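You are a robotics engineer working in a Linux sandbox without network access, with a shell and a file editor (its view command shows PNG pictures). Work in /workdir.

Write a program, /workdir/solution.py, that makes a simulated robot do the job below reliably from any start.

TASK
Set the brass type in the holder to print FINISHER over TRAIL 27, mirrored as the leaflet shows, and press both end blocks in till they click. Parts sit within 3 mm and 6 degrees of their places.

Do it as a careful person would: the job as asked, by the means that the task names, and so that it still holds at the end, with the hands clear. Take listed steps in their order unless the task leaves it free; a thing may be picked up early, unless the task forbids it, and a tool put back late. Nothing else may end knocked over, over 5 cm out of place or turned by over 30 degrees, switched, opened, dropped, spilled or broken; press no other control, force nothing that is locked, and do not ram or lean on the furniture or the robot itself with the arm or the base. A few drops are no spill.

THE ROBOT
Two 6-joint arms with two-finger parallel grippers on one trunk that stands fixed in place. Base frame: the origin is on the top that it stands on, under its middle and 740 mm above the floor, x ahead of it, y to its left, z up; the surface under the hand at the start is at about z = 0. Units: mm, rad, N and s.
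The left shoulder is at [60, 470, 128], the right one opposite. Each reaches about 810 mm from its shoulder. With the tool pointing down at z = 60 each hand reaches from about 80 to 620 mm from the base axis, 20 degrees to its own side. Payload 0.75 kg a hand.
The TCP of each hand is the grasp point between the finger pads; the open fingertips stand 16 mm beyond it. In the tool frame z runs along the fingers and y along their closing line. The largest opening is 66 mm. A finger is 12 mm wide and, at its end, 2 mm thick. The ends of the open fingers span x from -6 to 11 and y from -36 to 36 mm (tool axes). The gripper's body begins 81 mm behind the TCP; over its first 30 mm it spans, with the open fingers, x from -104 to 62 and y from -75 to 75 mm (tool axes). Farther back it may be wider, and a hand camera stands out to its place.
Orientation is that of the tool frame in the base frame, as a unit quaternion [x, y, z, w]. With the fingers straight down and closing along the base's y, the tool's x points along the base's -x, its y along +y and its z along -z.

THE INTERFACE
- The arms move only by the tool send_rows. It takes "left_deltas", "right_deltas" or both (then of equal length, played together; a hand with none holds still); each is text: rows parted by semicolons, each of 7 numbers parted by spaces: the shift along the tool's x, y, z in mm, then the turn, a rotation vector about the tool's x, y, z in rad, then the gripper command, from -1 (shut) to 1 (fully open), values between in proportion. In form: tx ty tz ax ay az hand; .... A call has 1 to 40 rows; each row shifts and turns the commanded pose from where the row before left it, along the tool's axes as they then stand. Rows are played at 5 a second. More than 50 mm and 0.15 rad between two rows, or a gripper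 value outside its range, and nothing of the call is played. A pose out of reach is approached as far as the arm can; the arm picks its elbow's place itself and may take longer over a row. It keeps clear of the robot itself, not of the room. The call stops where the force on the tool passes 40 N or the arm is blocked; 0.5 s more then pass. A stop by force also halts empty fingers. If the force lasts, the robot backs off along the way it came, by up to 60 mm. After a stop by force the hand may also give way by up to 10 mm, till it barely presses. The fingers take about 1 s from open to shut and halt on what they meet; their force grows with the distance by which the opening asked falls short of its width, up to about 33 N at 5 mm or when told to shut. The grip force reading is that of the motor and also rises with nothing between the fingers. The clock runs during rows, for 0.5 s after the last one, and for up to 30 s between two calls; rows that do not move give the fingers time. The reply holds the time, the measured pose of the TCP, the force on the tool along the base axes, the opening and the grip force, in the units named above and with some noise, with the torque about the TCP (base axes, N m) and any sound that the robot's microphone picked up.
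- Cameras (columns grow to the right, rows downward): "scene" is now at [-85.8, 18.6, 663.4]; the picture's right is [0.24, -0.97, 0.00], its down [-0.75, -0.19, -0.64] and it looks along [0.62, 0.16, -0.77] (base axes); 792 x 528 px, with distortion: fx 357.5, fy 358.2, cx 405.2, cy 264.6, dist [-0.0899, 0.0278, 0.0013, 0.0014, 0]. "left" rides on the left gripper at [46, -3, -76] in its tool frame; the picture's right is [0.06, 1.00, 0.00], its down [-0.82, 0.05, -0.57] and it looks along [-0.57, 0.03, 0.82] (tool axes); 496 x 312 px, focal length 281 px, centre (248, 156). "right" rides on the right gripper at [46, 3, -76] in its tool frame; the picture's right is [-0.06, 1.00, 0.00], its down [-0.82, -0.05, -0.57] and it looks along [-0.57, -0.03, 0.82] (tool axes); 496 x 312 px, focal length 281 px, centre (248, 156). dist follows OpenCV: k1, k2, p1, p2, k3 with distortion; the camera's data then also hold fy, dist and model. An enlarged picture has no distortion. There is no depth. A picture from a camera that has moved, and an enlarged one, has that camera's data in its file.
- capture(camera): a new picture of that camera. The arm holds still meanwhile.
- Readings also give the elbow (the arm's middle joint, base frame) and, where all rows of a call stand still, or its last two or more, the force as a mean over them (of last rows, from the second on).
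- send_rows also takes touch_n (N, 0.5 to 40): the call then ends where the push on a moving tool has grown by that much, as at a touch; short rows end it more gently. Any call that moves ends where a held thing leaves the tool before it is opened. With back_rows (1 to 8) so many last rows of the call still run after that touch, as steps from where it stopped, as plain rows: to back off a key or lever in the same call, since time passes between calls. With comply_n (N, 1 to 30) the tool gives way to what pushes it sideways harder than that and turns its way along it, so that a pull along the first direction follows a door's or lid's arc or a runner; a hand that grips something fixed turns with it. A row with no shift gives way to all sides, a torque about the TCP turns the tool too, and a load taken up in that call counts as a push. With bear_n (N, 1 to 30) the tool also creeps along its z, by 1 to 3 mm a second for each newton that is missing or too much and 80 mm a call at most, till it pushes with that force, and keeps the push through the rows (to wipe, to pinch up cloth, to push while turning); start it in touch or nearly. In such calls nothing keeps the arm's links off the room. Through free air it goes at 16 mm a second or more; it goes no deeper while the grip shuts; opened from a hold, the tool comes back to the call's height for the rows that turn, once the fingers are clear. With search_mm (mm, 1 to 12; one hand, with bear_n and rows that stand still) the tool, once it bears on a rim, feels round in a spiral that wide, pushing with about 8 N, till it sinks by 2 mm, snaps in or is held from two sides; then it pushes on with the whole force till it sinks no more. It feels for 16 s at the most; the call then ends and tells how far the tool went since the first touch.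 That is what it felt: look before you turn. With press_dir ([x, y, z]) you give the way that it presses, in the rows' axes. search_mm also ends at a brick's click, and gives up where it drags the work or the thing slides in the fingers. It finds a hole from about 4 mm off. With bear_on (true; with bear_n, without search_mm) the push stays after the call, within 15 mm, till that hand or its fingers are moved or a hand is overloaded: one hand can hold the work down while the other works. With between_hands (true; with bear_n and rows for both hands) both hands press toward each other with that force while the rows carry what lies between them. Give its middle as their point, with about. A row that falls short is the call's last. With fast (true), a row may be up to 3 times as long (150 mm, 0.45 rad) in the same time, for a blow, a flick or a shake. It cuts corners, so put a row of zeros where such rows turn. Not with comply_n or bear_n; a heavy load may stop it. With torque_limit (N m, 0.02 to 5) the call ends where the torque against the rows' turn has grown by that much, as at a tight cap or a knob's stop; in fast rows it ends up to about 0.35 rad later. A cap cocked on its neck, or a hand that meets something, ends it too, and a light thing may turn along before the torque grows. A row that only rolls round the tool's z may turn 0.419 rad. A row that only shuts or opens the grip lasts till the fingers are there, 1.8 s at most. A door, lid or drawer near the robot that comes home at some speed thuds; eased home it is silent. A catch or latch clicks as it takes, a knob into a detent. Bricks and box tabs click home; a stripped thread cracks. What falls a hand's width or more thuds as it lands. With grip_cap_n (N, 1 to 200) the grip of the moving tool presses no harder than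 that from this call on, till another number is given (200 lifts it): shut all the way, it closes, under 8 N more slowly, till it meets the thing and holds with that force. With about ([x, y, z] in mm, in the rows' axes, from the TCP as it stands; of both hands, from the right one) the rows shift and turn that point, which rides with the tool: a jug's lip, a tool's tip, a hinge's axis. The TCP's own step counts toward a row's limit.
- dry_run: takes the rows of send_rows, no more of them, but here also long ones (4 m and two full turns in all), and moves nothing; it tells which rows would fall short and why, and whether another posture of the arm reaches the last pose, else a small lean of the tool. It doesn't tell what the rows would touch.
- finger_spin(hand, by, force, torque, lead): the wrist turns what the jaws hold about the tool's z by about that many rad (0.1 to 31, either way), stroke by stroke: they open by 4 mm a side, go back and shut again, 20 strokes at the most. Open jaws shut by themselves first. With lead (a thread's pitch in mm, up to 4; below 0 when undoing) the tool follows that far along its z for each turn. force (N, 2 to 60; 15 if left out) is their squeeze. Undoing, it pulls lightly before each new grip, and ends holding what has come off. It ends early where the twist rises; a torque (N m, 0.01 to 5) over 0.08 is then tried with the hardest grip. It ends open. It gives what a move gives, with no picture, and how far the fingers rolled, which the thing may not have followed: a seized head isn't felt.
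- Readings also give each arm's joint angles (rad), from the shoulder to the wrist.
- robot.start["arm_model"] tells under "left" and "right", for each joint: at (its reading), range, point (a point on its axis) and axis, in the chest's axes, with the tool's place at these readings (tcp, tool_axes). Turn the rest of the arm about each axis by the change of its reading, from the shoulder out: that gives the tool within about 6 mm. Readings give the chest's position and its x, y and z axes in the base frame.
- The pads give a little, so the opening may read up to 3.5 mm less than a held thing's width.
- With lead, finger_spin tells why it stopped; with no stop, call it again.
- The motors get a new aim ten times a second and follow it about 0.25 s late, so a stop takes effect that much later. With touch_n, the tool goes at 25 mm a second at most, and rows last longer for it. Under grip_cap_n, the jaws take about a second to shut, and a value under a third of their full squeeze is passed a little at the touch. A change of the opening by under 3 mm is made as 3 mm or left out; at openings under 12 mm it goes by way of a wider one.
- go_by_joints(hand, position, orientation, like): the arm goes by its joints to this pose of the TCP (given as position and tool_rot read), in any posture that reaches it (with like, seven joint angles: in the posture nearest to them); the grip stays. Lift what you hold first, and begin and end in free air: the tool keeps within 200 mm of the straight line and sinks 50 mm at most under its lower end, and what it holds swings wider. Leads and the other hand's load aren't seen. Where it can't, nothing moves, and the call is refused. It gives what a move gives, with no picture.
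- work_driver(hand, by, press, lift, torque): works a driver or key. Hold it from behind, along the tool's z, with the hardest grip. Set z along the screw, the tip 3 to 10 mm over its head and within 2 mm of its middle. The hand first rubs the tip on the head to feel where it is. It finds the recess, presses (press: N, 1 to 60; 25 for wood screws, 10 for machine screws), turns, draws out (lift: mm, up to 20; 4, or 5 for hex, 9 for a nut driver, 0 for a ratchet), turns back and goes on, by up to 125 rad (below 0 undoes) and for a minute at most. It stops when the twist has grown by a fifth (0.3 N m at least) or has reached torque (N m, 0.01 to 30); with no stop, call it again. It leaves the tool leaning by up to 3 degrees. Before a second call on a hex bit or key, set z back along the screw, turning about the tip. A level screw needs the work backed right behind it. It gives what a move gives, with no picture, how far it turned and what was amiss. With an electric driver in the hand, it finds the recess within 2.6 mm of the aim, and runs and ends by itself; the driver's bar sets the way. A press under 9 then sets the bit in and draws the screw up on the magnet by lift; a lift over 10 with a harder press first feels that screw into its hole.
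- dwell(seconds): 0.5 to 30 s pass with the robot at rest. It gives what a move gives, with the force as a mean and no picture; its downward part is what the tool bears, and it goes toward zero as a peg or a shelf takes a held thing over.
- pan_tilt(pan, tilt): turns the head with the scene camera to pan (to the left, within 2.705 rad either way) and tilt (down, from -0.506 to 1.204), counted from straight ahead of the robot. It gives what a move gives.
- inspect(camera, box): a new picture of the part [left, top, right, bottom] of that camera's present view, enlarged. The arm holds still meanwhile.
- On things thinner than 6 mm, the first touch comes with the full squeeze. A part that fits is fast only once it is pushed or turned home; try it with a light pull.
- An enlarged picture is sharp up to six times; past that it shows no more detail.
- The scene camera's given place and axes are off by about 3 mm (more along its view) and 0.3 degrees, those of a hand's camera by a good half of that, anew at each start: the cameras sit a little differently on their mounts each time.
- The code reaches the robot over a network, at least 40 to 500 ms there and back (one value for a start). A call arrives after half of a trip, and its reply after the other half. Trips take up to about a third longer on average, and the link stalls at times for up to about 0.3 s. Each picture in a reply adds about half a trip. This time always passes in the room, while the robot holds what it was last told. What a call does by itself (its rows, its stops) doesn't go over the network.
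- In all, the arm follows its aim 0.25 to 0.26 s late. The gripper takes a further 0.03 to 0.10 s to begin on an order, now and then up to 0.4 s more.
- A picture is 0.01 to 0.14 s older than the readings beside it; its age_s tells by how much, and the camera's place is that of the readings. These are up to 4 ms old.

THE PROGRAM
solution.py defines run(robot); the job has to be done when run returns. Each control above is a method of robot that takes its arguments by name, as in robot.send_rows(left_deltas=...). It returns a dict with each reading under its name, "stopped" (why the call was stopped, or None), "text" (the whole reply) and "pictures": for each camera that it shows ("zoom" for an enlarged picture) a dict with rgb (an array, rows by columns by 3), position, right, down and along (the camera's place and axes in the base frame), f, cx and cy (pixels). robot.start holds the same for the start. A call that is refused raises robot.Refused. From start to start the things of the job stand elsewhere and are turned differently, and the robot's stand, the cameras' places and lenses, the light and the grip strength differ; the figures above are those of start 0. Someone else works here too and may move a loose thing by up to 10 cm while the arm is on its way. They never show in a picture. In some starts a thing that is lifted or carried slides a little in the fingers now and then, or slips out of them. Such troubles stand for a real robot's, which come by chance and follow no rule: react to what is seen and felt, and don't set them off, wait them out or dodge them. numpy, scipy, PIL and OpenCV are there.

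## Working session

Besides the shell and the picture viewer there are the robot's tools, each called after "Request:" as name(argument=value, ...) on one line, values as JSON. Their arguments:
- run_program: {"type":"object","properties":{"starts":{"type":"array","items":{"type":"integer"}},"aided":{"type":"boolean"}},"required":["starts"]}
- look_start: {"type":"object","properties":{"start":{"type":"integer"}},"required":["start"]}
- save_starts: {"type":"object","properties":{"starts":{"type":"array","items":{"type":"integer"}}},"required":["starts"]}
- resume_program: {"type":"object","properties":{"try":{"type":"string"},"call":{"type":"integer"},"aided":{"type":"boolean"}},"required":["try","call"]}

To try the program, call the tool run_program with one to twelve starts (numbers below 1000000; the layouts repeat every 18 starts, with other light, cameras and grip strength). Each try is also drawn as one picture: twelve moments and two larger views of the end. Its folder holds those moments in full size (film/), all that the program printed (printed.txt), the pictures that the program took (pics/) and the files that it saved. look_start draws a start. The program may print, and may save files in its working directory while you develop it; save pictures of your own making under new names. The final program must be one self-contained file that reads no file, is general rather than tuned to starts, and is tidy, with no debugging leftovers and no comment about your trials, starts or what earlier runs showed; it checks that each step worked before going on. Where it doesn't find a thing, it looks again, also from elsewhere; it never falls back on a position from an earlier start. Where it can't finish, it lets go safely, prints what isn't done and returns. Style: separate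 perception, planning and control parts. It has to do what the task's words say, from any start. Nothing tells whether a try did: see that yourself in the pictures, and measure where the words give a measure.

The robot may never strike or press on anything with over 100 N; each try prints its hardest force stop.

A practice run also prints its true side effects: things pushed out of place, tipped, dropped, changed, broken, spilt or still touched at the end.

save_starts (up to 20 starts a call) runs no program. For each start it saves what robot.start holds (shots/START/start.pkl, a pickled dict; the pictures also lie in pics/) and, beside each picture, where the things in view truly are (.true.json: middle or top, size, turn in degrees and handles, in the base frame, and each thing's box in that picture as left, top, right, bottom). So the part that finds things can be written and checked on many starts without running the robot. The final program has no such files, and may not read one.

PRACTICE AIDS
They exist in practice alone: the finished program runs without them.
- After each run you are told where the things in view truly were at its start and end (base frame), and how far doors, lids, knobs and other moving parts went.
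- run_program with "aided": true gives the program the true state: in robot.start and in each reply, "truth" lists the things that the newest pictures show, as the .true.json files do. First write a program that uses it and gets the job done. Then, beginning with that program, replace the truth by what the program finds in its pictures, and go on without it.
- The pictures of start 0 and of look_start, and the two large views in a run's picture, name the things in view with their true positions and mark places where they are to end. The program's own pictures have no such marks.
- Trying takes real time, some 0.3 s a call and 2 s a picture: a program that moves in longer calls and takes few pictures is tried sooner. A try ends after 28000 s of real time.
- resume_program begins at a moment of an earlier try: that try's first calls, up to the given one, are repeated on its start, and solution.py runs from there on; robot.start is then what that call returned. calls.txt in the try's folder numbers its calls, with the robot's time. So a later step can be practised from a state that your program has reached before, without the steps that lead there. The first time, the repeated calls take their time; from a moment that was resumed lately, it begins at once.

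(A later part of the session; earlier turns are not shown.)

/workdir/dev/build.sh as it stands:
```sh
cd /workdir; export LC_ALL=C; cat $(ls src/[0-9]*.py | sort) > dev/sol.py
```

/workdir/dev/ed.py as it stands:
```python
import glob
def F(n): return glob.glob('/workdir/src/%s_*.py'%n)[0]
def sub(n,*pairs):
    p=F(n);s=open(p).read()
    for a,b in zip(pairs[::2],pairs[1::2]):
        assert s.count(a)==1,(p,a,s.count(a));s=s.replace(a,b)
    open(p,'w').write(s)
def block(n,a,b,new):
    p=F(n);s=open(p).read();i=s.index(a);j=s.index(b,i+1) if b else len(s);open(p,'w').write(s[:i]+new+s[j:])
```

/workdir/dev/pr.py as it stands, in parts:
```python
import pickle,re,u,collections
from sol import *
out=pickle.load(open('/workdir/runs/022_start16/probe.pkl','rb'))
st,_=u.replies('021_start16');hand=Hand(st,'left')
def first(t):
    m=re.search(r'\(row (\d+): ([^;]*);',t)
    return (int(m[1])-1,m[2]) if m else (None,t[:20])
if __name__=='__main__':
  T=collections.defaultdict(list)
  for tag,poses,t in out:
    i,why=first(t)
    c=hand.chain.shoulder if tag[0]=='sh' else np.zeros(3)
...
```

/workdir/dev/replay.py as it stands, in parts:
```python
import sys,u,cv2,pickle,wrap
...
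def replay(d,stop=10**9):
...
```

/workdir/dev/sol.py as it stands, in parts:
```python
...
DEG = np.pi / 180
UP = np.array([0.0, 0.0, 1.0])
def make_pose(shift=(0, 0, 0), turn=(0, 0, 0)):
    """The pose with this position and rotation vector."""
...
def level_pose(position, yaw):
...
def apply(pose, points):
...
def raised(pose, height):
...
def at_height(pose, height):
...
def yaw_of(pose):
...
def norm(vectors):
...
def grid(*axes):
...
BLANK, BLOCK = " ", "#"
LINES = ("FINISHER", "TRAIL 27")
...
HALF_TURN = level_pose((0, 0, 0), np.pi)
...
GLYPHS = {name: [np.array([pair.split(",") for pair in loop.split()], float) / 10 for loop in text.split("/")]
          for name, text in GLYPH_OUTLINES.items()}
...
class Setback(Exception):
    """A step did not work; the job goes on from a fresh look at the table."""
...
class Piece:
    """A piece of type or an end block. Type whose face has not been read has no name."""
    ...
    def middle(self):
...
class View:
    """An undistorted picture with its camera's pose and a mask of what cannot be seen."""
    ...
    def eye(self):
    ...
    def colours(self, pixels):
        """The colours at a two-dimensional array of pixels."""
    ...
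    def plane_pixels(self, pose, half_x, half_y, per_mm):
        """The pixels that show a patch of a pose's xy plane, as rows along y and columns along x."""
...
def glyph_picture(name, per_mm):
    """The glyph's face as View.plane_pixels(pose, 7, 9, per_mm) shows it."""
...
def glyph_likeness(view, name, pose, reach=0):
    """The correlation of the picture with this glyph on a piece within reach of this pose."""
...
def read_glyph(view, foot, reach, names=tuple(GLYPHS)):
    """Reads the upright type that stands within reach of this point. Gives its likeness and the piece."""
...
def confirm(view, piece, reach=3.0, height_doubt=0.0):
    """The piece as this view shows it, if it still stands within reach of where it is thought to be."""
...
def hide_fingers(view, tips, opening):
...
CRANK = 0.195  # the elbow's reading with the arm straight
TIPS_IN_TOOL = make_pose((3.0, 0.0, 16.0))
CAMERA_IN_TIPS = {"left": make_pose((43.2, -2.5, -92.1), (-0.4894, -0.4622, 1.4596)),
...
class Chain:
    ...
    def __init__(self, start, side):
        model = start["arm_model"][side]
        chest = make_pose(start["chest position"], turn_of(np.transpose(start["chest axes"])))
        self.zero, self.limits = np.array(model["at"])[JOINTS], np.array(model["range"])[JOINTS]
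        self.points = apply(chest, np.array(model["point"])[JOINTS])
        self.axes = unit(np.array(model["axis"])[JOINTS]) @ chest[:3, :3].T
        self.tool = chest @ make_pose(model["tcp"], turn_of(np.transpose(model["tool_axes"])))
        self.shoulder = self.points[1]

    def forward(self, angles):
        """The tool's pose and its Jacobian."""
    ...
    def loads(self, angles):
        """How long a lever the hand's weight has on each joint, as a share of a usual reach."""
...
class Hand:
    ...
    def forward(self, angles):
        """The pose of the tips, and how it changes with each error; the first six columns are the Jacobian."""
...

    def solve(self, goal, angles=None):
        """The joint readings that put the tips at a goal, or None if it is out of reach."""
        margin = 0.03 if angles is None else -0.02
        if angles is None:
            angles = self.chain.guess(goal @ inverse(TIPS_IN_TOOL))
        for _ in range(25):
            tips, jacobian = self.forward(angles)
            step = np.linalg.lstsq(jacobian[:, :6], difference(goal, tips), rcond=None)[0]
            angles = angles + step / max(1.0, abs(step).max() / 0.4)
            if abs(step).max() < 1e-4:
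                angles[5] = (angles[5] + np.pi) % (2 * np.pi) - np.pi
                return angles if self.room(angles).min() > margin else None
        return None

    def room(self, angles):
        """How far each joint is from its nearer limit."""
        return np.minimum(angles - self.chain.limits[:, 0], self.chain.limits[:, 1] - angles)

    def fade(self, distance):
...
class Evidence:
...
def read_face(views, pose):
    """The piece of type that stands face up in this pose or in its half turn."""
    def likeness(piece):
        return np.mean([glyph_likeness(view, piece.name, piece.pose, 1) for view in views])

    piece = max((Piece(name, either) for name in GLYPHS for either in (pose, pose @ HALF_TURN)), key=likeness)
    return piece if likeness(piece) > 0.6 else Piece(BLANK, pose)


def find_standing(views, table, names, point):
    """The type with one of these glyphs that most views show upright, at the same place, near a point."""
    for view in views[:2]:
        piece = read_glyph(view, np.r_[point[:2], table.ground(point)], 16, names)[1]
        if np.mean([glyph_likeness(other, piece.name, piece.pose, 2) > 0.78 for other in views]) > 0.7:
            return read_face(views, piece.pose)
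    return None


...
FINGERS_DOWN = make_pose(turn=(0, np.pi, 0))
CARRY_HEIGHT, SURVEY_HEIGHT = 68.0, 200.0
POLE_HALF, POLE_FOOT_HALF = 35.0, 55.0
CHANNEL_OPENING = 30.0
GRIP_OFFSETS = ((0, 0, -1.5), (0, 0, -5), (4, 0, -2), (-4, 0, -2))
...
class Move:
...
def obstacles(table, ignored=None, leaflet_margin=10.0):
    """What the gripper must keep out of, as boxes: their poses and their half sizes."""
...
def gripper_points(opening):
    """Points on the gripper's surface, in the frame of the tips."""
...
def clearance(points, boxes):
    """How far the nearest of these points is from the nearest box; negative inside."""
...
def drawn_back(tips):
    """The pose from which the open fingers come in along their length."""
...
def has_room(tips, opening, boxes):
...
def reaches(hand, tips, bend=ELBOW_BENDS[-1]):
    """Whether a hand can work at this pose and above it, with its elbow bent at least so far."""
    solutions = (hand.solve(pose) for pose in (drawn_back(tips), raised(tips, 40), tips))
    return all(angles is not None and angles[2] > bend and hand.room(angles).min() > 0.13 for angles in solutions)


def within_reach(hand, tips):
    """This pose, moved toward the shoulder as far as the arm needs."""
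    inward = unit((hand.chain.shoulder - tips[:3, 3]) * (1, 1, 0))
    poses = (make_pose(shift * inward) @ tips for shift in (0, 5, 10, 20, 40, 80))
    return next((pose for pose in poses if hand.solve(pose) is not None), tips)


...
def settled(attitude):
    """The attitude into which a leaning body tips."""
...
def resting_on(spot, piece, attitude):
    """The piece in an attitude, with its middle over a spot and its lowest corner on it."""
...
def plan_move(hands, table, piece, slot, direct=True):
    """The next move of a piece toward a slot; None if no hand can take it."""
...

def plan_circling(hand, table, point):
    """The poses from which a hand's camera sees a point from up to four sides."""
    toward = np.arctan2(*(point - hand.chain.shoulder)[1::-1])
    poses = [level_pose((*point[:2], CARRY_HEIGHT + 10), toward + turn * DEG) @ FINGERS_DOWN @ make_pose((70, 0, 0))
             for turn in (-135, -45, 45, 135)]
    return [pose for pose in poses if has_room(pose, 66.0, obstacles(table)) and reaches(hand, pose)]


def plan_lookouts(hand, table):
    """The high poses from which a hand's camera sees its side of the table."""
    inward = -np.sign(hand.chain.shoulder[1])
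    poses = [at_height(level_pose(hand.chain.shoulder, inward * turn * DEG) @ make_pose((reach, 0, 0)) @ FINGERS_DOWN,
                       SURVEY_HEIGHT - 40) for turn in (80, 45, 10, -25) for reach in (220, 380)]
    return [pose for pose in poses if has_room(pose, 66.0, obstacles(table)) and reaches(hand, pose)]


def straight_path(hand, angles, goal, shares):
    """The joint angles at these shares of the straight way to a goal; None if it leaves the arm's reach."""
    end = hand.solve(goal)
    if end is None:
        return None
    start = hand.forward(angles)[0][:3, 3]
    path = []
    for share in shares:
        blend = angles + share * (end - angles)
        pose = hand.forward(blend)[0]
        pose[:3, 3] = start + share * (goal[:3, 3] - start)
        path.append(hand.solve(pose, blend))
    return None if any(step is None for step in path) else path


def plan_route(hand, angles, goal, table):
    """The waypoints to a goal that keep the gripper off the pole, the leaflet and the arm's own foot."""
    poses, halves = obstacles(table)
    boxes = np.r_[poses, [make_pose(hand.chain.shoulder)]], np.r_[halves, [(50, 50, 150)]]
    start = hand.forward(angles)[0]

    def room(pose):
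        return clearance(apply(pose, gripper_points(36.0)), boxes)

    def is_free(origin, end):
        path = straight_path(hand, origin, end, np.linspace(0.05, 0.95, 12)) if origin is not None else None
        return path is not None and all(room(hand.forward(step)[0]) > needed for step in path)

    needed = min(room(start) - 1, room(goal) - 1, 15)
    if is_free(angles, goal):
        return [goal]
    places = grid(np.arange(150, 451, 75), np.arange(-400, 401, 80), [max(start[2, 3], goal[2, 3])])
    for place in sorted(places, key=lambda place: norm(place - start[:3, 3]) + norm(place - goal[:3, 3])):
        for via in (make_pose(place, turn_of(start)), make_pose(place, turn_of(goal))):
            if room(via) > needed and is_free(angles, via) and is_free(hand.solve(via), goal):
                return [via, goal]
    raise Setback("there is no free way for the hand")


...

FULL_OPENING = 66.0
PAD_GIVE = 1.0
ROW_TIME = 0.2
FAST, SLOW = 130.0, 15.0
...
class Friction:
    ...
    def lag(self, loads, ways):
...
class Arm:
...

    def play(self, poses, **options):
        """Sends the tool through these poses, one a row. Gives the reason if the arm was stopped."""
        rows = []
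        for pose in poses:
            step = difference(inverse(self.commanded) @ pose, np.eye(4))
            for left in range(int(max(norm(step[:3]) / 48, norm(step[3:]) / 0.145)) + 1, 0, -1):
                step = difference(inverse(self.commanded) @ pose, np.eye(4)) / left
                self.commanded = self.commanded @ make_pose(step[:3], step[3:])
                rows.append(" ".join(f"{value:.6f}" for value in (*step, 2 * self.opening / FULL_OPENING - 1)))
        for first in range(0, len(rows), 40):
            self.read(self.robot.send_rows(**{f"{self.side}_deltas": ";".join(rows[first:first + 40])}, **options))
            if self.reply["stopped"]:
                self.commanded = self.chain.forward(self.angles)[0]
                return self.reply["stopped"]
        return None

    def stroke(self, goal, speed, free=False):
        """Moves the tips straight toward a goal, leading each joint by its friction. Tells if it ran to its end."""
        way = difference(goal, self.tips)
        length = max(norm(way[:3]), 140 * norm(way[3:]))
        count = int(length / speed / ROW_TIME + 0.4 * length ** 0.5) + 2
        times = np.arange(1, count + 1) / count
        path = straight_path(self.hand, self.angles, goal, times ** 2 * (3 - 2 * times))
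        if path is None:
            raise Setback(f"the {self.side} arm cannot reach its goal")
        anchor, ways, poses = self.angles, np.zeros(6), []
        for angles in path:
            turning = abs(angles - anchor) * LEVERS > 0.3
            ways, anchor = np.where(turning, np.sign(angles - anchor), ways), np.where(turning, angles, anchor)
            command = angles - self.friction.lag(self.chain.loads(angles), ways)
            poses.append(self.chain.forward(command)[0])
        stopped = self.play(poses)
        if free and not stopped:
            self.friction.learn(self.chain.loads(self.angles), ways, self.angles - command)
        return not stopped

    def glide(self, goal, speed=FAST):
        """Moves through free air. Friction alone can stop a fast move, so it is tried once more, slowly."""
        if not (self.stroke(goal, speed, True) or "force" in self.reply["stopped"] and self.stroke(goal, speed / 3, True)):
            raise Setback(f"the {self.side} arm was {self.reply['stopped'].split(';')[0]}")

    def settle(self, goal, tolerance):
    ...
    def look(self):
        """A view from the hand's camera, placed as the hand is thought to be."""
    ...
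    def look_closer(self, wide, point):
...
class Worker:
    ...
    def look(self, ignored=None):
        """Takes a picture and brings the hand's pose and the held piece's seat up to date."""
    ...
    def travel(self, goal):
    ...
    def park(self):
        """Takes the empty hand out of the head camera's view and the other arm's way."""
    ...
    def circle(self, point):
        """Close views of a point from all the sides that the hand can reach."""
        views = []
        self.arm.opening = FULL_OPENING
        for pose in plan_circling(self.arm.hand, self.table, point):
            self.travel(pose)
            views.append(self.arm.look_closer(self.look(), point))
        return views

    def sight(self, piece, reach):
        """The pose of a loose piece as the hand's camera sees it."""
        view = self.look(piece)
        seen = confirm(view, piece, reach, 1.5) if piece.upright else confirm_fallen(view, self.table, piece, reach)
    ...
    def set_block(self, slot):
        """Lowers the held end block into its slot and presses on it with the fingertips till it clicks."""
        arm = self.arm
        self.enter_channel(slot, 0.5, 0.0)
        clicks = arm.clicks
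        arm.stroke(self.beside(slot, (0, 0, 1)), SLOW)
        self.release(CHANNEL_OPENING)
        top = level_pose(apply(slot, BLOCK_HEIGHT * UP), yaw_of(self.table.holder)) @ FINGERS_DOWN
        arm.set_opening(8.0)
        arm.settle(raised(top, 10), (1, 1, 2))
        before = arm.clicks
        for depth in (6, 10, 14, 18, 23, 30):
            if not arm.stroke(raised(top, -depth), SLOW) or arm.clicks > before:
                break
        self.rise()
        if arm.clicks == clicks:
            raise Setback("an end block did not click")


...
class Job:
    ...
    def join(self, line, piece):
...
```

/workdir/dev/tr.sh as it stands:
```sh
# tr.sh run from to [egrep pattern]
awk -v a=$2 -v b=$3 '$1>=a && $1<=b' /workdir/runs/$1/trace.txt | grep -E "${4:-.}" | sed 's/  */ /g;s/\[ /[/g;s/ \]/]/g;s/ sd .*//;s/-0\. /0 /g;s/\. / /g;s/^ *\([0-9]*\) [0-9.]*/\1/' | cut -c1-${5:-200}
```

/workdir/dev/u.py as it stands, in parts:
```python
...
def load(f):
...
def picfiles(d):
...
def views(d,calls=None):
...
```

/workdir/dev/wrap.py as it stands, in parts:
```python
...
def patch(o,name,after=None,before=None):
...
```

```bash
cd /workdir/dev && python3 - <<'E'
from pr import *
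np.set_printoptions(precision=0,suppress=True,linewidth=200)
B={'sh':[],'pole':[]}
for tag,poses,t in out:
    i,why=first(t)
    if i and 'body' in why: B[tag[0]].append((tag,poses[i-1]))
sh=hand.chain.shoulder;G=gripper_points(36.)
for H in (60,80,100,110,120,130,140,160):
    d=[]
    for tag,p in B['sh']:
        q=apply(p,G)-sh*(1,1,0);q[:,2]=np.maximum(q[:,2]-H,0);d.append(norm(q).min())
    print('capsule',H,np.percentile(d,[0,5,25,50,75,95,100]))
for H in (130,150,170,190):
    d=[]
    for tag,p in B['sh']:
        q=apply(p,G)-sh*(1,1,0);d.append(np.maximum(norm(q[:,:2])-80,q[:,2]-H).min())
    print('cyl80',H,np.percentile(d,[0,5,25,50,75,95,100]))
bx=(np.array([np.eye(4)]*2),np.array([(35,35,700),(55,55,30)]))
for tag,p in B['pole']: print(tag[1:],'%.0f'%clearance(apply(p,G),bx),end='; ')
E
```

```text
capsule 60 [ 63.  75.  98. 115. 124. 135. 135.]
capsule 80 [ 53.  65.  93. 105. 116. 124. 131.]
capsule 100 [ 42.  49.  84.  96. 109. 115. 131.]
capsule 110 [ 38.  48.  80.  91. 106. 113. 131.]
capsule 120 [ 36.  48.  74.  88. 104. 113. 131.]
capsule 130 [ 33.  47.  68.  87. 100. 113. 131.]
capsule 140 [ 33.  47.  64.  86.  98. 113. 128.]
capsule 160 [ 22.  36.  59.  84.  92. 111. 124.]
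cyl80 130 [-29. -17.   6.  22.  27.  34.  51.]
cyl80 150 [-32. -22.   4.  12.  22.  31.  42.]
cyl80 170 [-44. -33.  -7.   4.  12.  29.  42.]
cyl80 190 [-47. -33. -20.   4.  12.  28.  42.]
(0, 8, 0, -30) -4; (0, 8, 0, 0) -10; (0, 8, 45, -30) -27; (0, 8, 45, 0) -27; (0, 8, 90, -30) -29; (0, 8, 90, 0) -24; (0, 8, 135, -30) -6; (0, 8, 135, 0) -11; (0, 8, 135, 30) -9; (0, 8, -45, -30) -9; (0, 8, -45, 0) -11; (0, 8, -45, 30) -6; (0, 8, -90, 0) -26; (0, 8, -90, 30) -27; (0, 68, 0, -30) -25; (0, 68, 0, 0) -32; (0, 68, 45, -30) -30; (0, 68, 90, -30) -25; (0, 68, 135, -30) -31; (0, 68, 135, 0) -30; (0, 68, 135, 30) -17; (0, 68, -45, -30) -17; (0, 68, -45, 0) -30; (0, 68, -90, 0) -31; (0, 68, -90, 30) -29; (60, 8, 0, -30) -9; (60, 8, 0, 0) -27; (60, 8, 0, 30) -12; (60, 8, 45, -30) -8; (60, 8, 45, 0) -11; (60, 8, 45, 30) -9; (60, 8, 90, -30) -28; (60, 8, 90, 0) -30; (60, 8, 90, 30) -16; (60, 8, 135, -30) -24; (60, 8, 135, 0) -20; (60, 8, -45, 0) -18; (60, 8, -45, 30) -19; (60, 8, -90, -30) -14; (60, 8, -90, 0) -27; (60, 8, -90, 30) -20; (60, 68, 0, -30) -23; (60, 68, 0, 0) -26; (60, 68, 0, 30) -30; (60, 68, 45, -30) -22; (60, 68, 45, 0) -26; (60, 68, 45, 30) -34; (60, 68, 90, -30) -27; (60, 68, 90, 0) -22; (60, 68, 135, -30) -24; (60, 68, -45, 0) -31; (60, 68, -45, 30) -28; (60, 68, -90, 0) -30; (60, 68, -90, 30) -30; 
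```

```bash
cd /workdir/dev && python3 - <<'E'
from pr import *
from scipy.optimize import least_squares
np.set_printoptions(precision=0,suppress=True,linewidth=200)
B=[];FREE=[]
sh=hand.chain.shoulder;G=gripper_points(36.)
for tag,poses,t in out:
    i,why=first(t)
    if i and 'body' in why and tag[0]=='sh': B.append((tag,make_pose(-sh*(1,1,0))@(poses[i-1]+poses[i])/2))
T=collections.defaultdict(list)
for tag,p in B:
    if tag[1]==-30:
        q=apply(p,G);d=np.maximum(norm(q[:,:2])-80,q[:,2]-150);T[tag[2:4]].append('%3.0f%s'%(d.min(),G[d.argmin()]))
for k,v in T.items(): print(k,*v)
def model(x,p):
    a,b,r,H,r2,r3=x
    q=apply(p,[(0,a,-b),(0,-a,-b),(0,0,0),(0,0,-200)]);q[:,2]=np.maximum(q[:,2]-H,0)
    return (norm(q)-(r,r,r2,r3)).min()
f=least_squares(lambda x:[model(x,p) for _,p in B],[60,100,110,100,100,100],loss='soft_l1',f_scale=3)
print(f.x,np.percentile(f.fun,[0,5,25,50,75,95,100]))
E
```

```text
(8, 0) -29[  62.    0. -200.]  25[  62.  -56. -200.] -14[ 62.   0. -95.]   6[ 62.   0. -95.]  14[ 5. 18. -0.]
(8, 45)   4[  31.   75. -200.] -11[  62.   75. -130.]  -8[ 62.  75. -95.]   1[ 62.  75. -95.]  25[ 62.  75. -95.]
(8, 90)  22[-62.  75. -95.]  21[-31.  75. -95.]  21[  0.  75. -95.]  21[ 31.  75. -95.]  14[ 62.  75. -95.]
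(8, 135)  18[-110.   30.  -95.]   6[-110.   30.  -95.]  -0[-62.  75. -95.] -11[ -62.   75. -130.]  10[ -31.   75. -200.]
(8, -90)  14[-62. -75. -95.]  21[-31. -75. -95.]  21[  0. -75. -95.]  21[ 31. -75. -95.]  14[ 62. -75. -95.]
(8, -135)  11[-110.  -30.  -95.]  -2[-110.  -30.  -95.]  -0[-62. -75. -95.]  -3[ -62.  -75. -130.]  10[ -31.  -75. -200.]
(68, 0) -22[  62.  -38. -130.] -14[ 62. -56. -95.]  13[ 30. -25. -72.]  28[ 62. -56. -95.]  29[  5. -18.  -0.]
(68, 45) -35[ 62.  75. -95.] -14[ 62.  56. -95.]   8[ 30.  51. -72.]  28[ 62.  38. -95.]  32[ 62.  75. -95.]
(68, 90)  13[-31.  75. -95.]  11[  0.  75. -95.]  13[-31.  75. -95.]  11[  0.  75. -95.]  13[ 31.  75. -95.]
(68, 135)  38[-62.  75. -95.]  28[-62.  38. -95.]  13[-62.  38. -95.] -14[-62.  56. -95.] -19[ -62.   75. -130.]
(68, -90)  13[-31. -75. -95.]  11[  0. -75. -95.]  13[-31. -75. -95.]  11[  0. -75. -95.]  13[ 31. -75. -95.]
(68, -135)  32[-62. -75. -95.]  22[-31. -75. -95.]  13[-62. -75. -95.] -14[-62. -75. -95.] -28[-62. -75. -95.]
(160, 0)  13[ 10. -19. -12.]
(160, 45)  10[ 7. 23. -6.]   8[ 5. 18. -0.]
(160, 90)   7[ 5. 18. -0.]   7[-5. 18. -0.]
(160, 135)   8[-5. 18. -0.]  12[-110.   30.  -95.]
(160, -90)   7[  5. -18.  -0.]   7[ -5. -18.  -0.]
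(160, -135)   8[ -5. -18.  -0.]  12[-110.  -30.  -95.]
[ 39.  81. 147.  55. 134. 138.] [-38. -21.  -6.  -0.   6.  21.  40.]
```

```bash
cd /workdir/dev && python3 - <<'E'
from pr import *
from scipy.optimize import differential_evolution as de
np.set_printoptions(precision=1,suppress=True,linewidth=200)
B=[];sh=hand.chain.shoulder;FREE=[]
for tag,poses,t in out:
    i,why=first(t)
    if tag[0]!='sh': continue
    if i and 'body' in why: B.append((tag,make_pose(-sh*(1,1,0))@(poses[i-1]+poses[i])/2))
    if i is None or i>1: FREE+=[make_pose(-sh*(1,1,0))@p for p in poses[:i][-12:]]
P=np.array([p for _,p in B]);FREE=np.array(FREE)
def model(x,P):
    a,b,r,H,r2,r3,c,d,e=x
    q=(P@np.array([(0,a,-b,1),(0,-a,-b,1),(0,0,-e,1),(d,0,-c,1)]).T)[:,:3].swapaxes(1,2).copy();q[...,2]=np.maximum(q[...,2]-H,0)
    return (norm(q)-(r,r,r2,r3)).min(1)
f=de(lambda x:np.mean(model(x,P)**2)+5*np.mean(np.minimum(model(x,FREE),0)**2),[(20,80),(60,140),(60,160),(60,200),(60,160),(60,180),(130,280),(-60,100),(0,60)],seed=1,tol=1e-4)
r=model(f.x,P);print(f.x,np.percentile(r,[0,5,25,50,75,95,100]))
for (tag,p),v in zip(B,r):
    if abs(v)>9 and tag[1]==-30: print(tag,'%.0f'%v,hand.solve(make_pose(sh*(1,1,0))@p))
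E
```

```text
[ 34.5  60.  138.4  75.3 117.9 169.8 155.4 -26.4  13.7] [-24.2 -15.9  -5.3   2.2   7.3  15.   30.1]
('sh', -30, 8, 0, -40) -10 [ 0.5 -0.5  3.  -0.  -0.1 -0. ]
('sh', -30, 8, 0, -20) 30 [ 0.5 -0.4  2.8  0.   0.4 -0. ]
('sh', -30, 8, 0, 40) -13 [ 0.5  0.1  2.5  0.   1.3 -0. ]
('sh', -30, 8, 45, -40) 20 [ 1.2 -0.2  2.8 -1.1  0.8  2.4]
('sh', -30, 8, 45, -20) 15 [ 0.9 -0.4  2.8 -0.5  0.7  1.5]
('sh', -30, 8, 135, -40) 10 [ 0.9  0.1  2.5 -0.3  1.3  2.9]
('sh', -30, 8, 135, 0) 11 [ 0.5 -0.3  2.7  0.   0.8  2.3]
('sh', -30, 8, -135, 0) 11 [ 0.5 -0.3  2.7 -0.   0.8 -2.3]
('sh', -30, 68, 0, -40) -14 [ 0.5 -1.2  3.   0.   0.7 -0. ]
('sh', -30, 68, 0, -20) -22 [ 0.5 -1.1  2.8  0.   1.1 -0. ]
('sh', -30, 68, 45, -40) -16 [ 1.5 -0.6  2.8 -0.7  1.2  2.1]
('sh', -30, 68, 45, -20) -15 [ 1.  -0.8  2.7 -0.4  1.1  1.4]
('sh', -30, 68, 45, 20) 10 [ 0.3 -0.4  2.5  0.2  1.3  0.4]
('sh', -30, 68, 45, 40) 15 [ 0.1 -0.1  2.4  0.2  1.5  0.3]
('sh', -30, 68, 90, 0) -10 [ 0.5 -0.6  2.6  0.   1.1  1.5]
('sh', -30, 68, 135, -40) 22 [ 0.9 -0.1  2.4 -0.3  1.5  2.8]
('sh', -30, 68, 135, -20) 10 [ 0.8 -0.4  2.5 -0.2  1.3  2.7]
('sh', -30, 68, -135, -40) 15 [ 0.1 -0.1  2.4  0.2  1.5 -2.9]
('sh', -30, 68, -135, 40) -13 [ 1.4 -0.6  2.8 -0.8  1.2 -1. ]
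('sh', -30, 160, 0, -40) 12 None
```

```bash
cd /workdir/dev && cat u.py | head -40; cat > /tmp/s.py <<'E'
import sys;sys.path.insert(0,'/workdir/dev')
import replay,wrap,sol,pickle
from sol import *
G=[]
wrap.patch(sol,'find_standing',lambda r,b,*a:G.append((r,a)))
replay.replay('021_start3',526)
pickle.dump(G,open('/tmp/g.pkl','wb'))
E
time python3 /tmp/s.py; python3 - <<'E'
import sys;sys.path.insert(0,'/workdir/dev')
from sol import *
import pickle
for n in 'SHIN2':
    a=glyph_picture(n,3);print(n,cv2.matchTemplate(np.pad(a,3),a[::-1,::-1].copy(),cv2.TM_CCOEFF_NORMED).max())
G=pickle.load(open('/tmp/g.pkl','rb'));r,(views,table,names,point)=G[-1]
print(r.name,yaw_of(r.pose)/DEG,names)
ims=[]
for v in views:
    print([round(glyph_likeness(v,'S',p,k),2) for k in (1,2) for p in (r.pose,r.pose@HALF_TURN)],[(round(l,2),round(yaw_of(p.pose)/DEG)) for l,p in [read_glyph(v,r.pose[:3,3],5,'S')]])
    ims.append(v.colours(v.plane_pixels(r.pose@make_pose(UP*23),11,13,8)))
ims.append(np.dstack([np.pad(glyph_picture('S',8),32)]*3))
cv2.imwrite('/tmp/a.png',np.hstack(ims)[::-1,:,::-1])
E
```

```text
import json,numpy as np,cv2
from scipy.spatial.transform import Rotation as Rot
np.set_printoptions(precision=2,suppress=True,linewidth=200)
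def load(f):
    p={k:(np.array(v) if isinstance(v,list) else v) for k,v in json.load(open(f[:-4]+'.json')).items()}
    p['rgb']=cv2.imread(f)[...,::-1].copy();return p
def back(p,uv,z):
    K=np.array([[p['f'],0,p['cx']],[0,p.get('fy',p['f']),p['cy']],[0,0,1]])
    n=cv2.undistortPoints(np.array(uv,float).reshape(-1,1,2),K,np.array(p.get('dist',np.zeros(5)))).reshape(-1,2)
    d=n[:,:1]*p['right']+n[:,1:]*p['down']+p['along']
    return p['position']+d*((z-p['position'][2])/d[:,2:])
def plots(fn,panels,cols=3,W=420,H=300):
    "panels: list of (title,[(x,y),...],line)"
    ims=[];C=[(200,0,0),(0,0,220),(0,150,0),(0,140,220),(150,0,150),(100,100,100),(150,150,0)]
    for P in panels:
        t,S=P[:2];im=np.full((H,W,3),255,np.uint8)
        X=np.concatenate([s[0] for s in S]);Y=np.concatenate([s[1] for s in S]);x0,x1,y0,y1=X.min(),X.max()+1e-9,Y.min(),Y.max()+1e-9
        f=lambda x,y:(int(45+(x-x0)/(x1-x0)*(W-55)),int(H-20-(y-y0)/(y1-y0)*(H-40)))
        if y0<0<y1: cv2.line(im,f(x0,0),f(x1,0),(200,200,200))
        if x0<0<x1: cv2.line(im,f(0,y0),f(0,y1),(200,200,200))
        for i,s in enumerate(S):
            pts=[f(x,y) for x,y in zip(*s)]
            for q in pts: cv2.circle(im,q,2,C[i%7],-1)
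            if len(P)>2: cv2.polylines(im,[np.array(pts)],False,C[i%7])
        for s,q in ((t,(60,12)),('%.3g'%y1,(0,22)),('%.3g'%y0,(0,H-20)),('%.3g'%x0,(40,H-4)),('%.3g'%x1,(W-45,H-4))): cv2.putText(im,s,q,0,.4,(0,0,0))
        ims.append(im)
    while len(ims)%cols: ims.append(ims[0]*0+255)
    cv2.imwrite(fn,np.vstack([np.hstack(ims[i:i+cols]) for i in range(0,len(ims),cols)]))
def replies(d):
    import pickle
    f=open(f'/workdir/runs/{d}/replies.pkl','rb');st=pickle.load(f);L=[]
    try:
        while 1:L.append(pickle.load(f))
    except Exception: pass
    return st,L
def picfiles(d):
    "call number -> picture file"
    import glob
    st,L=replies(d);F=sorted(glob.glob(f'/workdir/runs/{d}/pics/*.png'),key=lambda f:int(f.split('/')[-1].split('_')[0]));F=[f for f in F if '/000_' not in f]
    L=[x for x in L if not isinstance(x[2],str)]
Setback: the F has slipped out of the fingers.
Setback: a piece is not where it was.
Setback: the I has slipped out of the fingers.
Setback: the I is not where it was.
Setback: the S has slipped out of the fingers.
S 0.93773973
H 0.99006134
I 0.99999994
N 1.0
2 0.703634
S 91.72005066543159 ['S']
[0.85, 0.89, 0.85, 0.89] [(0.84, -88)]
[0.72, 0.78, 0.84, 0.84] [(0.81, -88)]
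[0.68, 0.59, 0.83, 0.88] [(0.83, -89)]
[0.61, 0.55, 0.78, 0.87] [(0.82, -88)]
real	1m20.845s
user	1m19.609s
sys	0m2.315s
[ WARN:0@0.867] global loadsave.cpp:1063 imwrite_ Unsupported depth image for selected encoder is fallbacked to CV_8U.
```

View /tmp/a.png

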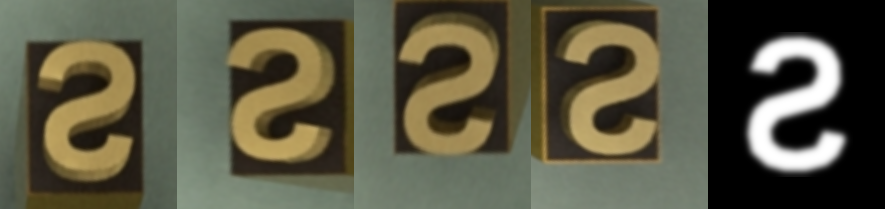

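```bash
cd /workdir/dev && cat hv.py | head -20; cat > ts.py <<'E'
import u,pickle,glob,sys
from sol import *
for d in sorted(glob.glob('/workdir/runs/02[01]_*')+glob.glob('/workdir/runs/019_*')):
    r=d.split('/')[-1];D=[x for x in pickle.load(open(d+'/data.pkl','rb')) if x[0]=='look' and x[8][0] is not None and x[8][0].name=='S' and x[8][0].upright]
    P=u.picfiles(r);o=[]
    for x in D:
        v=View(u.load(P[x[2]]));v.pose=x[3];hide_fingers(v,x[4],x[5]);p=x[8][0];L=[]
        for q in (p.pose,p.pose@HALF_TURN):
            c=confirm(v,Piece('S',q),4,1.5);L.append(np.nan if c is None else glyph_likeness(v,'S',c.pose,1))
        o.append('%.0f/%+.0f'%(100*L[0],100*(L[0]-L[1])))
    print(r,*o)
E
python3 ts.py
```

```text
"hv.py run calls: held overlay"
import sys,u,pickle,sol,cv2
from sol import *
ims=[]
for a in sys.argv[1:]:
    d,c=a.split(':');c=[int(x) for x in c.split(',')];V=u.views(d,c)
    for x in pickle.load(open(f'../runs/{d}/data.pkl','rb')):
        if x[0]=='look' and x[2] in c:
            v=View(V[x[2]][1]);v.pose=x[4]@inverse(x[4])@x[3];E=piece_edges(v.eye,x[6],x[4]@x[7]);v.rgb=255*(v.rgb/255)**.6
            m=v.project(x[4][:3,3]).astype(int);im=u.draw(v,E[::2],(m[0]-47,m[1]-50,m[0]+47,m[1]+55),4).copy();cv2.putText(im,str(x[2]),(2,14),0,.5,(0,255,255));ims.append(im)
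u.save(ims,4)
019_start11 97/+5 96/+6 96/+5 97/+5 94/+3 98/+6
019_start12 97/+5 96/+7 96/+4 98/+6 95/+5 98/+5
019_start13 97/+5 97/+6 95/+5 97/+5 94/+4 98/+5
019_start14 98/+5 97/+5 97/+5 96/+5 93/+4 98/+5
019_start15
019_start16 95/+8 91/+7 93/+7 97/+6 95/+4 98/+6
019_start17 99/+6 97/+7 97/+5 97/+5 94/+5 98/+5
019_start9 97/+5 96/+5 96/+6 97/+6 93/+4 98/+6
020_start1 98/+6 96/+5 98/+6 97/+6 97/+6 96/+5 92/+3 98/+7
020_start15 98/+6 97/+6 97/+6 96/+4 94/+4 97/+6
020_start16 96/+6 93/+6 95/+6 93/+6 95/+8 97/+5 95/+5 93/+4 83/+1 96/+6 93/+4
020_start2 97/+5 96/+5 96/+5 97/+5 93/+2 98/+7
021_start16 97/+6 94/+5 97/+6 92/+3 83/+1
021_start3 96/+9 95/+8 93/+11 91/+2 84/+1 86/-8 76/-11 92/-6
021_start4 98/+6 96/+5 98/+6 97/+6 96/+5 98/+5 94/+4 98/+5
021_start6 98/+6 96/+5 98/+7 97/+7 97/+6 97/+5 93/+3 98/+5
021_start7 98/+6 96/+5 98/+6 97/+6 97/+6 96/+4 94/+3 98/+5
021_start8 97/+6 96/+6 97/+6 96/+5 91/+3 96/+5 92/+2 98/+6
```

```bash
cd /workdir/dev && cp sol.py sol_021.py && python3 - <<'E'
from ed import *
sub('5b','''    def likeness(piece):
        return np.mean([glyph_likeness(view, piece.name, piece.pose, 1) for view in views])

    piece = max((Piece(name, either) for name in GLYPHS for either in (pose, pose @ HALF_TURN)), key=likeness)
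    return piece if likeness(piece) > 0.6 else Piece(BLANK, pose)
''','''    def likeness(piece):
        return np.mean([glyph_likeness(view, piece.name, piece.pose, 1) for view in views])

    def fitted_likeness(piece):
        return np.mean([glyph_likeness(view, piece.name, (confirm(view, piece, 4, 1.5) or piece).pose, 2) for view in views])

    piece = max((Piece(name, either) for name in GLYPHS for either in (pose, pose @ HALF_TURN)), key=likeness)
    if likeness(piece) < 0.6:
        return Piece(BLANK, pose)
    return max((piece, Piece(piece.name, piece.pose @ HALF_TURN)), key=fitted_likeness)
''')
sub('5','''TIPS_IN_TOOL = make''','''LEAST_WRIST_BEND = 0.15  # nearer to straight, the joints on both sides of the wrist whirl round
FOOT_RADIUS = 120.0  # the robot keeps the core of its gripper this far from the axis of the arm's foot
GRIPPER_CORE = np.vstack([grid((-25, 10), (-45, 0, 45), [-110]), grid([0], (-25, 0, 25), [-25])])
TIPS_IN_TOOL = make''',
'''        self.points = apply(chest''','''        self.limits[4, 0] = LEAST_WRIST_BEND
        self.points = apply(chest''',
'''                return angles if self.room(angles).min() > margin else None
''','''                return angles if self.room(angles, tips) > margin else None
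''',
'''    def room(self, angles):
        """How far each joint is from its nearer limit."""
        return np.minimum(angles - self.chain.limits[:, 0], self.chain.limits[:, 1] - angles)
''','''    def room(self, angles, tips):
        """How far the arm is from the nearest end of a joint or from its own foot, with 100 mm counting as 1 rad."""
        from_foot = norm((apply(tips, GRIPPER_CORE) - self.chain.shoulder)[:, :2]) - FOOT_RADIUS
        return np.r_[angles - self.chain.limits[:, 0], self.chain.limits[:, 1] - angles, from_foot / 100].min()
''')
sub('6','''    solutions = (hand.solve(pose) for pose in (drawn_back(tips), raised(tips, 40), tips))
    return all(angles is not None and angles[2] > bend and hand.room(angles).min() > 0.13 for angles in solutions)
''','''    solutions = ((hand.solve(pose), pose) for pose in (drawn_back(tips), raised(tips, 40), tips))
    return all(angles is not None and angles[2] > bend and hand.room(angles, pose) > 0.13 for angles, pose in solutions)
''','''    """This pose, moved toward the shoulder as far as the arm needs."""''','''    """This pose, moved toward the shoulder or away from it as far as the arm needs."""''',
'''for shift in (0, 5, 10, 20, 40, 80))''','''for shift in (0, 5, -5, 10, -10, 20, -20, 40, -40, 80))''')
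sub('7','''            if self.reply["stopped"]:
                self.commanded = self.chain.forward(self.angles)[0]
                return self.reply["stopped"]
        return None
''','''            if self.reply["stopped"]:
                self.commanded = self.chain.forward(self.angles)[0]
                return self.reply["stopped"].split(";")[0]
            if "out of reach" in self.reply["text"]:
                sag = self.friction.lag(self.chain.loads(self.angles), np.zeros(6))
                self.commanded = self.chain.forward(self.angles - sag)[0]
                return "at the end of its reach"
        return None
''','''leading each joint by its friction. Tells if it ran to its end."""''','''leading each joint by its friction. Gives what play gives."""''',
'''        return not stopped
''','''        return stopped
''','''        if not (self.stroke(goal, speed, True) or "force" in self.reply["stopped"] and self.stroke(goal, speed / 3, True)):
            raise Setback(f"the {self.side} arm was {self.reply['stopped'].split(';')[0]}")
''','''        stopped = self.stroke(goal, speed, True)
        if stopped and "force" in stopped:
            stopped = self.stroke(goal, speed / 3, True)
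        if stopped:
            raise Setback(f"the {self.side} arm was {stopped}")
''','def play(self, poses, **options):','def play(self, poses):','''rows[first:first + 40])}, **options))''','''rows[first:first + 40])}))''')
sub('8','if not arm.stroke(raised(top, -depth), SLOW) or arm.clicks > before:','if arm.stroke(raised(top, -depth), SLOW) is not None or arm.clicks > before:')
E
sh build.sh; grep -n "stroke(" sol.py; grep -h "force on the tool" ../runs/0*/trace.txt | cut -c1-120; sh tr.sh 021_start16 830 935 'TEXT.*force|TAKE' 150;  grep -B6 -A3 "force on the tool" ../runs/021_start16/trace.txt | cut -c1-150
```

```text
1613:    def stroke(self, goal, speed, free=False):
1635:        stopped = self.stroke(goal, speed, True)
1637:            stopped = self.stroke(goal, speed / 3, True)
1813:        self.arm.stroke(self.holding_at(raised(goal, -1)), SLOW)
1852:            arm.stroke(self.beside(slot, (-below, 0, 2)), SLOW)
1862:            self.arm.stroke(self.beside(slot, (push, 0, 0.5)), SLOW)
1873:        arm.stroke(self.beside(slot, (0, 0, 1)), SLOW)
1880:            if arm.stroke(raised(top, -depth), SLOW) is not None or arm.clicks > before:
 558  833.5 TEXT send_rows stopped in row 8 (left hand): the force on the tool passed its limit at 40 N (the readings ar
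 596  884.9 TEXT send_rows stopped in row 9 (left hand): the force on the tool passed its limit at 50 N (the readings ar
 524  901.2 TEXT send_rows stopped in row 8 (left hand): the force on the tool passed its limit at 40 N (the readings ar
 523  747.5 TEXT send_rows stopped in row 6 (left hand): the force on the tool passed its limit at 56 N (the readings ar
1582 3237.0 TEXT send_rows stopped in row 10 (left hand): the force on the tool passed its limit at 40 N (the readings a
1588 3245.6 TEXT send_rows stopped in row 5 (left hand): the force on the tool passed its limit at 41 N (the readings ar
1591 3251.8 TEXT send_rows stopped in row 4 (left hand): the force on the tool passed its limit at 40 N (the readings ar
1594 3258.4 TEXT send_rows stopped in row 5 (left hand): the force on the tool passed its limit at 40 N (the readings ar
1597 3264.8 TEXT send_rows stopped in row 6 (left hand): the force on the tool passed its limit at 49 N (the readings ar
1601 3269.4 TEXT send_rows stopped in row 5 (left hand): the force on the tool passed its limit at 40 N (the readings ar
1602 3271.3 TEXT send_rows stopped in row 6 (left hand): the force on the tool passed its limit at 42 N (the readings ar
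1602 3271.3 SETBACK the left arm was stopped in row 6 (left hand): the force on the tool passed its limit at 42 N (the r
 764 1324.4 TEXT send_rows stopped in row 14 (left hand): the force on the tool passed its limit at 52 N (the readings a
1018 1688.7 TEXT send_rows stopped in row 4 (left hand): the force on the tool passed its limit at 78 N (the readings ar
846 TAKE left None [221.1 420.8 7.1] up [-1 0 -0.] -> [240 410.5 7.5] up [-1 0 0.] pitch -7/-10 36.0 
883 TAKE left None [221.3 420.9 7.1] up [-1 0 -0.1] -> [140 109.5 7.5] up [-1 0 -0.] pitch 7/10 36.0 
920 TAKE left None [221.3 421.3 7.5] up [-1 0 -0.1] -> [129.5 120 7.5] up [-1 0 0.] pitch -9/-10 37.0 
 761 1319.6   glide l [220.5 416.3  68. ] miss [ -4.9  59.1 -10.8  -1.4   2.4  37.9] F7
 762 1319.6     loc n48 s0.75 [-0.   0.1 -0.1  0.  -0.  -0. ] sd [0.6 0.5 0.7 0.3 0.3 0.3]
 762 1319.6     confirm_fallen None
 762 1319.6 SETBACK a piece is not where it was
 763 1321.0 TEXT send_rows None ['left hand out of reach, approached as far as the arm can: row 1 (row 1: joint 6 at its end (1 is at the shoulder); s
 763 1321.0   glide l [225. 400. 200.] miss [  11.1  -46.6  125.2    2.7   -3.6 -141.2] F5
 764 1324.4 TEXT send_rows stopped in row 14 (left hand): the force on the tool passed its limit at 52 N (the readings are from after the stop); the c
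 764 1324.4   glide l [300.  540.1 200. ] miss [  62.4 -165.4  200.    -2.3    1.7  122.5] F5
 766 1334.5   glide l [300.  540.1 200. ] miss [10.6  3.5  0.3  0.6  1.6 -3.8] F12
 767 1335.3   jump l [ 3.7 -0.7  2.6  0.3  0.9 -0.5]
```

```bash
cd /workdir/dev && cat ../runs/019*/trace.txt ../runs/02*/trace.txt | grep SETBACK | sed -E 's/.*SETBACK //; s/the [A-Z0-9] /the X /; s/row [0-9]+/row N/' | cut -c1-90 | sort | uniq -c | sort -rn; python3 - <<'E'
from ed import *
sub('5','''    def solve(self, goal, angles=None):
        """The joint readings that put the tips at a goal, or None if it is out of reach."""
        margin = 0.03 if angles is None else -0.02
''','''    def solve(self, goal, angles=None, margin=0.03):
        """The joint readings, near these if given, that put the tips at a goal; None if it is out of reach."""
''')
sub('6','''    start = hand.forward(angles)[0][:3, 3]
    path = []
''','''    start = hand.forward(angles)[0]
    margin = min(hand.room(angles, start), 0) - 0.02
    path = []
''','''        pose[:3, 3] = start + share * (goal[:3, 3] - start)
        path.append(hand.solve(pose, blend))
''','''        pose[:3, 3] = (start + share * (goal - start))[:3, 3]
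        path.append(hand.solve(pose, blend, margin))
''','''keep the gripper off the pole, the leaflet and the arm's own foot."""
    poses, halves = obstacles(table)
    boxes = np.r_[poses, [make_pose(hand.chain.shoulder)]], np.r_[halves, [(50, 50, 150)]]
''','''keep the arm within its reach and the gripper clear of everything."""
    boxes = obstacles(table)
''')
sub('8','''            self.travel(pose)
            views.append(self.arm.look_closer(self.look(), point))
''','''            try:
                self.travel(pose)
            except Setback:
                self.park()
            else:
                views.append(self.arm.look_closer(self.look(), point))
''')
E
sh build.sh; ls t*.py; head -30 t9.py
```

```text
     53 the X has slipped out of the fingers
     23 the X is not where it was
     18 the right arm cannot reach its goal
     10 the left arm was stopped in row N (left hand): the held thing left the tool
     10 the X cannot be brought to its place
      8 a piece is not where it was
      7 something is in the left hand's way
      6 the right arm was stopped in row N (right hand): the held thing left the tool
      3 the blank has slipped out of the fingers
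      2 a piece has slipped out of the fingers
      1 something is in the right hand's way
      1 an end block sits badly in the fingers
      1 an end block has slipped out of the fingers
t1.py
t2.py
t3.py
t4.py
t5.py
t6.py
t7.py
t8.py
t9.py
tf.py
th.py
ts.py
from wrap import *
import u
from scipy.optimize import least_squares
V=u.views('011_start3');st=u.replies('011_start3')[0];h=Hand(st,'left');h.calibrate_mount(View(V[2][1]),65.9)
def shape(p):
    H,t,a,b,c,e=p;r=lambda x,y,z:np.c_[rectangle(x,y),np.full(4,z)]
    return np.vstack([r(9-a,10-b,0),r(9,10,t),r(9,10,H-e),r(9-c,10,H)])
p0=np.array([20,3.5,2.5,1.2,1,1.]);D=[]
for n,turn in ((25,90),(29,90),(31,90),(50,0),(54,0),(56,0)):
    v=View(V[n][1]);r=V[n][2]
    if n in(25,50): v.pose=h.mount;tips=np.eye(4)
    else: tips=h.forward(np.array(r['left_joint angles'])[JOINTS])[0]
    G=[tips@inverse(level_pose(UP*z,turn*DEG)@FINGERS_DOWN) for z in (13,16,19)]
    m=lambda T:outline_edges(v.eye,apply(T,shape(p0)),(-.7,-.3,1),.5,.1)
    _,T,sh=search_model(v,m,G,14,.6)[0];T=make_pose(v.pose[:3,:2]@sh*v.depth(T[:3,3])/v.focal)@T
    D.append([v,fit_model(v,m,T,[5,5,5,.1,.1,.1],(2,1,.6,.5)).pose])
p=p0
for it in range(3):
    pts=[]
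    for v,T in D:
        e,nn,t,f=match_edges(v,outline_edges(v.eye,apply(T,shape(p)),(-.7,-.3,1),.3,.1),.7)
        out=v.colours((t+5*nn)[None])[0];pts.append(t[f&(out[:,1]>58)])
    def res(x):
        R=[]
        for i,((v,T),t) in enumerate(zip(D,pts)):
            P=v.project(apply(T@make_pose(x[6+6*i:9+6*i],x[9+6*i:12+6*i]/20),shape(x[:6])));from scipy.spatial import ConvexHull
            E=ConvexHull(P).equations;R.append((t@E[:,:2].T+E[:,2]).max(1)*v.depth(T[:3,3])/v.focal)
        return np.concatenate(R)
    s=least_squares(res,np.r_[p,np.zeros(36)],loss='cauchy',f_scale=.08,max_nfev=30);p=s.x[:6];print(p,np.median(abs(s.fun)))
    for i,d in enumerate(D): d[1]=d[1]@make_pose(s.x[6+6*i:9+6*i],s.x[9+6*i:12+6*i]/20)
```

```bash
cd /workdir/dev && cat > mk.py <<'E'
import replay,glob,pickle,sol,wrap
T={}
class Stop(replay.End): pass
def stop(*a): raise Stop()
wrap.patch(sol.Job,'note_spares',stop)
for d in sorted(glob.glob('/workdir/runs/01[79]_*')+glob.glob('/workdir/runs/02[01]_*')):
    r=d.split('/')[-1];n=int(r.split('start')[1])
    if n in T: continue
    job=replay.replay(r,40);T[n]=(job.table,job.hands)
    print(n,len(job.table.loose),end='; ',flush=True)
pickle.dump(T,open('tables.pkl','wb'))
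E
python3 mk.py
cat > tp.py <<'E'
import pickle,sys,time
from sol import *
T=pickle.load(open('tables.pkl','rb'))
def parkpose(h):
    s=h.chain.shoulder;return make_pose((s[0]+240,s[1]+70*(s[1]>0),SURVEY_HEIGHT))@FINGERS_DOWN
def go(h,cur,goal,table):
    r=plan_route(h,h.solve(cur),goal,table);return goal
def bring(hands,table,piece,slot):
    o=''
    for _ in range(4):
        m=plan_move(hands,table,piece,slot)
        if m is None: return o+'!'
        h=[x for x in hands if x.side==m.side][0]
        try:
            c=go(h,parkpose(h),drawn_back(piece.pose@m.grip),table)
            c=go(h,within_reach(h,at_height(piece.pose@m.grip,CARRY_HEIGHT)),at_height(m.goal@m.grip,CARRY_HEIGHT),table);go(h,c,parkpose(h),table)
        except Setback as e: return o+'R'
        o+=m.side[0];piece.pose=m.goal if m.final else resting_on(Piece(piece.name,m.goal).middle*(1,1,0),piece,settled(m.goal)).pose
        if m.final: return o
    return o+'?'
if __name__=='__main__':
  for n,(table,hands) in sorted(T.items()):
    out=[];t=time.time();circ=[max(len(plan_circling(h,table,p.middle)) for h in hands) for p in table.loose]
    for line,text in enumerate(LINES):
        for i,name in enumerate(text+BLOCK):
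            slot=table.slot(line,i);piece=min((p for p in table.loose if p.name==name),key=lambda p:norm(p.middle-slot[:3,3]))
            out.append(bring(hands,table,piece,slot));table.loose.remove(piece);table.lines[line].append(piece)
    print(n,*out,'circ',min(circ),'%.0fs'%(time.time()-t),flush=True)
E
python3 tp.py
```

```text
0 20; 10 20; 5 20; 9 20; 11 20; 12 20; 13 20; 14 20; 15 20; 16 20; 17 20; 1 20; 2 20; 3 20; 4 20; 6 20; 7 20; 8 20; 0 l rl l l rl l rl l l l l l rl l rl l l l circ 2 14s
1 rl rl l rl rl l rl l l l rl l l l rl l rl rl circ 2 17s
2 rl rl l rl rl l rl l l l rl l l l rl l rl l circ 2 16s
3 rl rl l rl rl l rl l l l rl l l l rl l rl l circ 0 19s
4 l l ll rl rl l rl l l l l l l l l l l l circ 2 14s
5 l rl l rl rl l rl l l l rl l l l rl l l l circ 2 17s
6 rl rl ll rl rl l rl l l l rl l l l rl l l l circ 2 16s
7 rl rl l rl rl l rl l l l rl l l l rl l rl rl circ 2 18s
8 l l l l rl l rl l l l l l l l l l l l circ 2 13s
9 l rl l l rl l rl l l l l l rl l rl l l l circ 4 15s
10 l l l rl rl l rl l l l rl l l l rl l l rl circ 2 16s
11 rl rl l l rl l rl l l l rl l rl l rl l rl l circ 2 17s
12 rl rl l rl rl l rl l l l rl l l l rl l l l circ 2 15s
13 rl rl l rl rl l rl l l l rl l l l rl l rl l circ 2 13s
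14 rl rl l rl rl l rl l l l rl l l l rl l rl ll circ 2 14s
15 l rl l rl rl l rl l l l l l l l rl l rl l circ 2 10s
16 rl rl l l rl l rl l l l rl l rl l rl l rl ll circ 2 12s
17 rl rl l rl rl l rl l l l rl l l l rl l l rl circ 2 11s
```

```bash
cd /workdir/dev && python3 - <<'E'
from ed import *
block('6','def plan_circling','def plan_lookouts','''def plan_circling(hand, table, point):
    """The poses from which a hand's camera sees a point from up to four sides."""
    def usable(pose):
        return has_room(pose, FULL_OPENING, boxes) and reaches(hand, pose)

    def from_side(side):
        poses = (level_pose((*point[:2], CARRY_HEIGHT + 10), toward + (side + turn) * DEG) @ FINGERS_DOWN
                 @ make_pose((distance, 0, 0)) for distance in (70, 100, 30) for turn in (0, 25, -25))
        return itertools.islice(filter(usable, poses), 1)

    boxes, toward = obstacles(table), np.arctan2(*(point - hand.chain.shoulder)[1::-1])
    return [pose for side in (-135, -45, 45, 135) for pose in from_side(side)]


''')
sub('6','has_room(pose, 66.0, obstacles(table))','has_room(pose, FULL_OPENING, obstacles(table))','CHANNEL_OPENING = 30.0','FULL_OPENING, CHANNEL_OPENING = 66.0, 30.0')
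sub('7','FULL_OPENING = 66.0\n','')
E
sh build.sh; python3 - <<'E'
from tp import *
np.set_printoptions(precision=0,suppress=True)
for n,(table,hands) in sorted(T.items()):
    t=time.time();c=[max(len(plan_circling(h,table,p.middle)) for h in hands) for p in table.loose]
    print(n,''.join(map(str,c)),'%.2f'%((time.time()-t)/20),[(p.middle[:2],round(yaw_of(p.pose)/DEG)) for p in table.loose if p.name==BLOCK],len(table.cartons))
E
```

```text
0 44444444444444444444 0.85 [(array([466.,  90.]), 155), (array([184., 261.]), 23)] 0
1 44444444424444444444 1.28 [(array([192., 220.]), 164), (array([ 280., -145.]), 58)] 0
2 24244444444444444444 1.31 [(array([491., 198.]), -126), (array([274., -28.]), 30)] 0
3 44444444422244244444 1.13 [(array([249., 153.]), 156), (array([139., 249.]), -107)] 0
4 44444422442444444444 0.78 [(array([453., 350.]), 104), (array([170., 156.]), 38)] 0
5 44444444444444444444 0.98 [(array([371., 107.]), 15), (array([102., 285.]), 94)] 1
6 44444442242444444444 1.25 [(array([297., 247.]), 33), (array([164.,  26.]), 163)] 0
7 44444444444444444444 1.07 [(array([385., -45.]), 129), (array([377., 131.]), 116)] 1
8 44444424444444444444 0.65 [(array([178., 282.]), 103), (array([100., 103.]), 112)] 0
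9 44444444444444444444 0.78 [(array([242., 266.]), 6), (array([250., 119.]), 127)] 0
10 44444444444444444444 1.07 [(array([401., -57.]), 37), (array([193., 267.]), 147)] 0
11 44444444442444444444 1.38 [(array([494., 186.]), 168), (array([251.,  87.]), 140)] 0
12 44444444424444444444 1.26 [(array([183., 123.]), 116), (array([228., -26.]), 152)] 0
13 44444444442444444444 1.03 [(array([227., 305.]), 47), (array([207., -26.]), 116)] 0
14 42242442444444444444 1.28 [(array([475., 208.]), 175), (array([468.,  85.]), 59)] 0
15 44444442444444444444 1.20 [(array([475., 152.]), 62), (array([534., 245.]), 144)] 0
16 44444444444444444443 0.84 [(array([152.,  25.]), 80), (array([105.,  41.]), 173)] 1
17 44444444444424444444 0.86 [(array([458., 167.]), 103), (array([ 142., -107.]), 40)] 0
```

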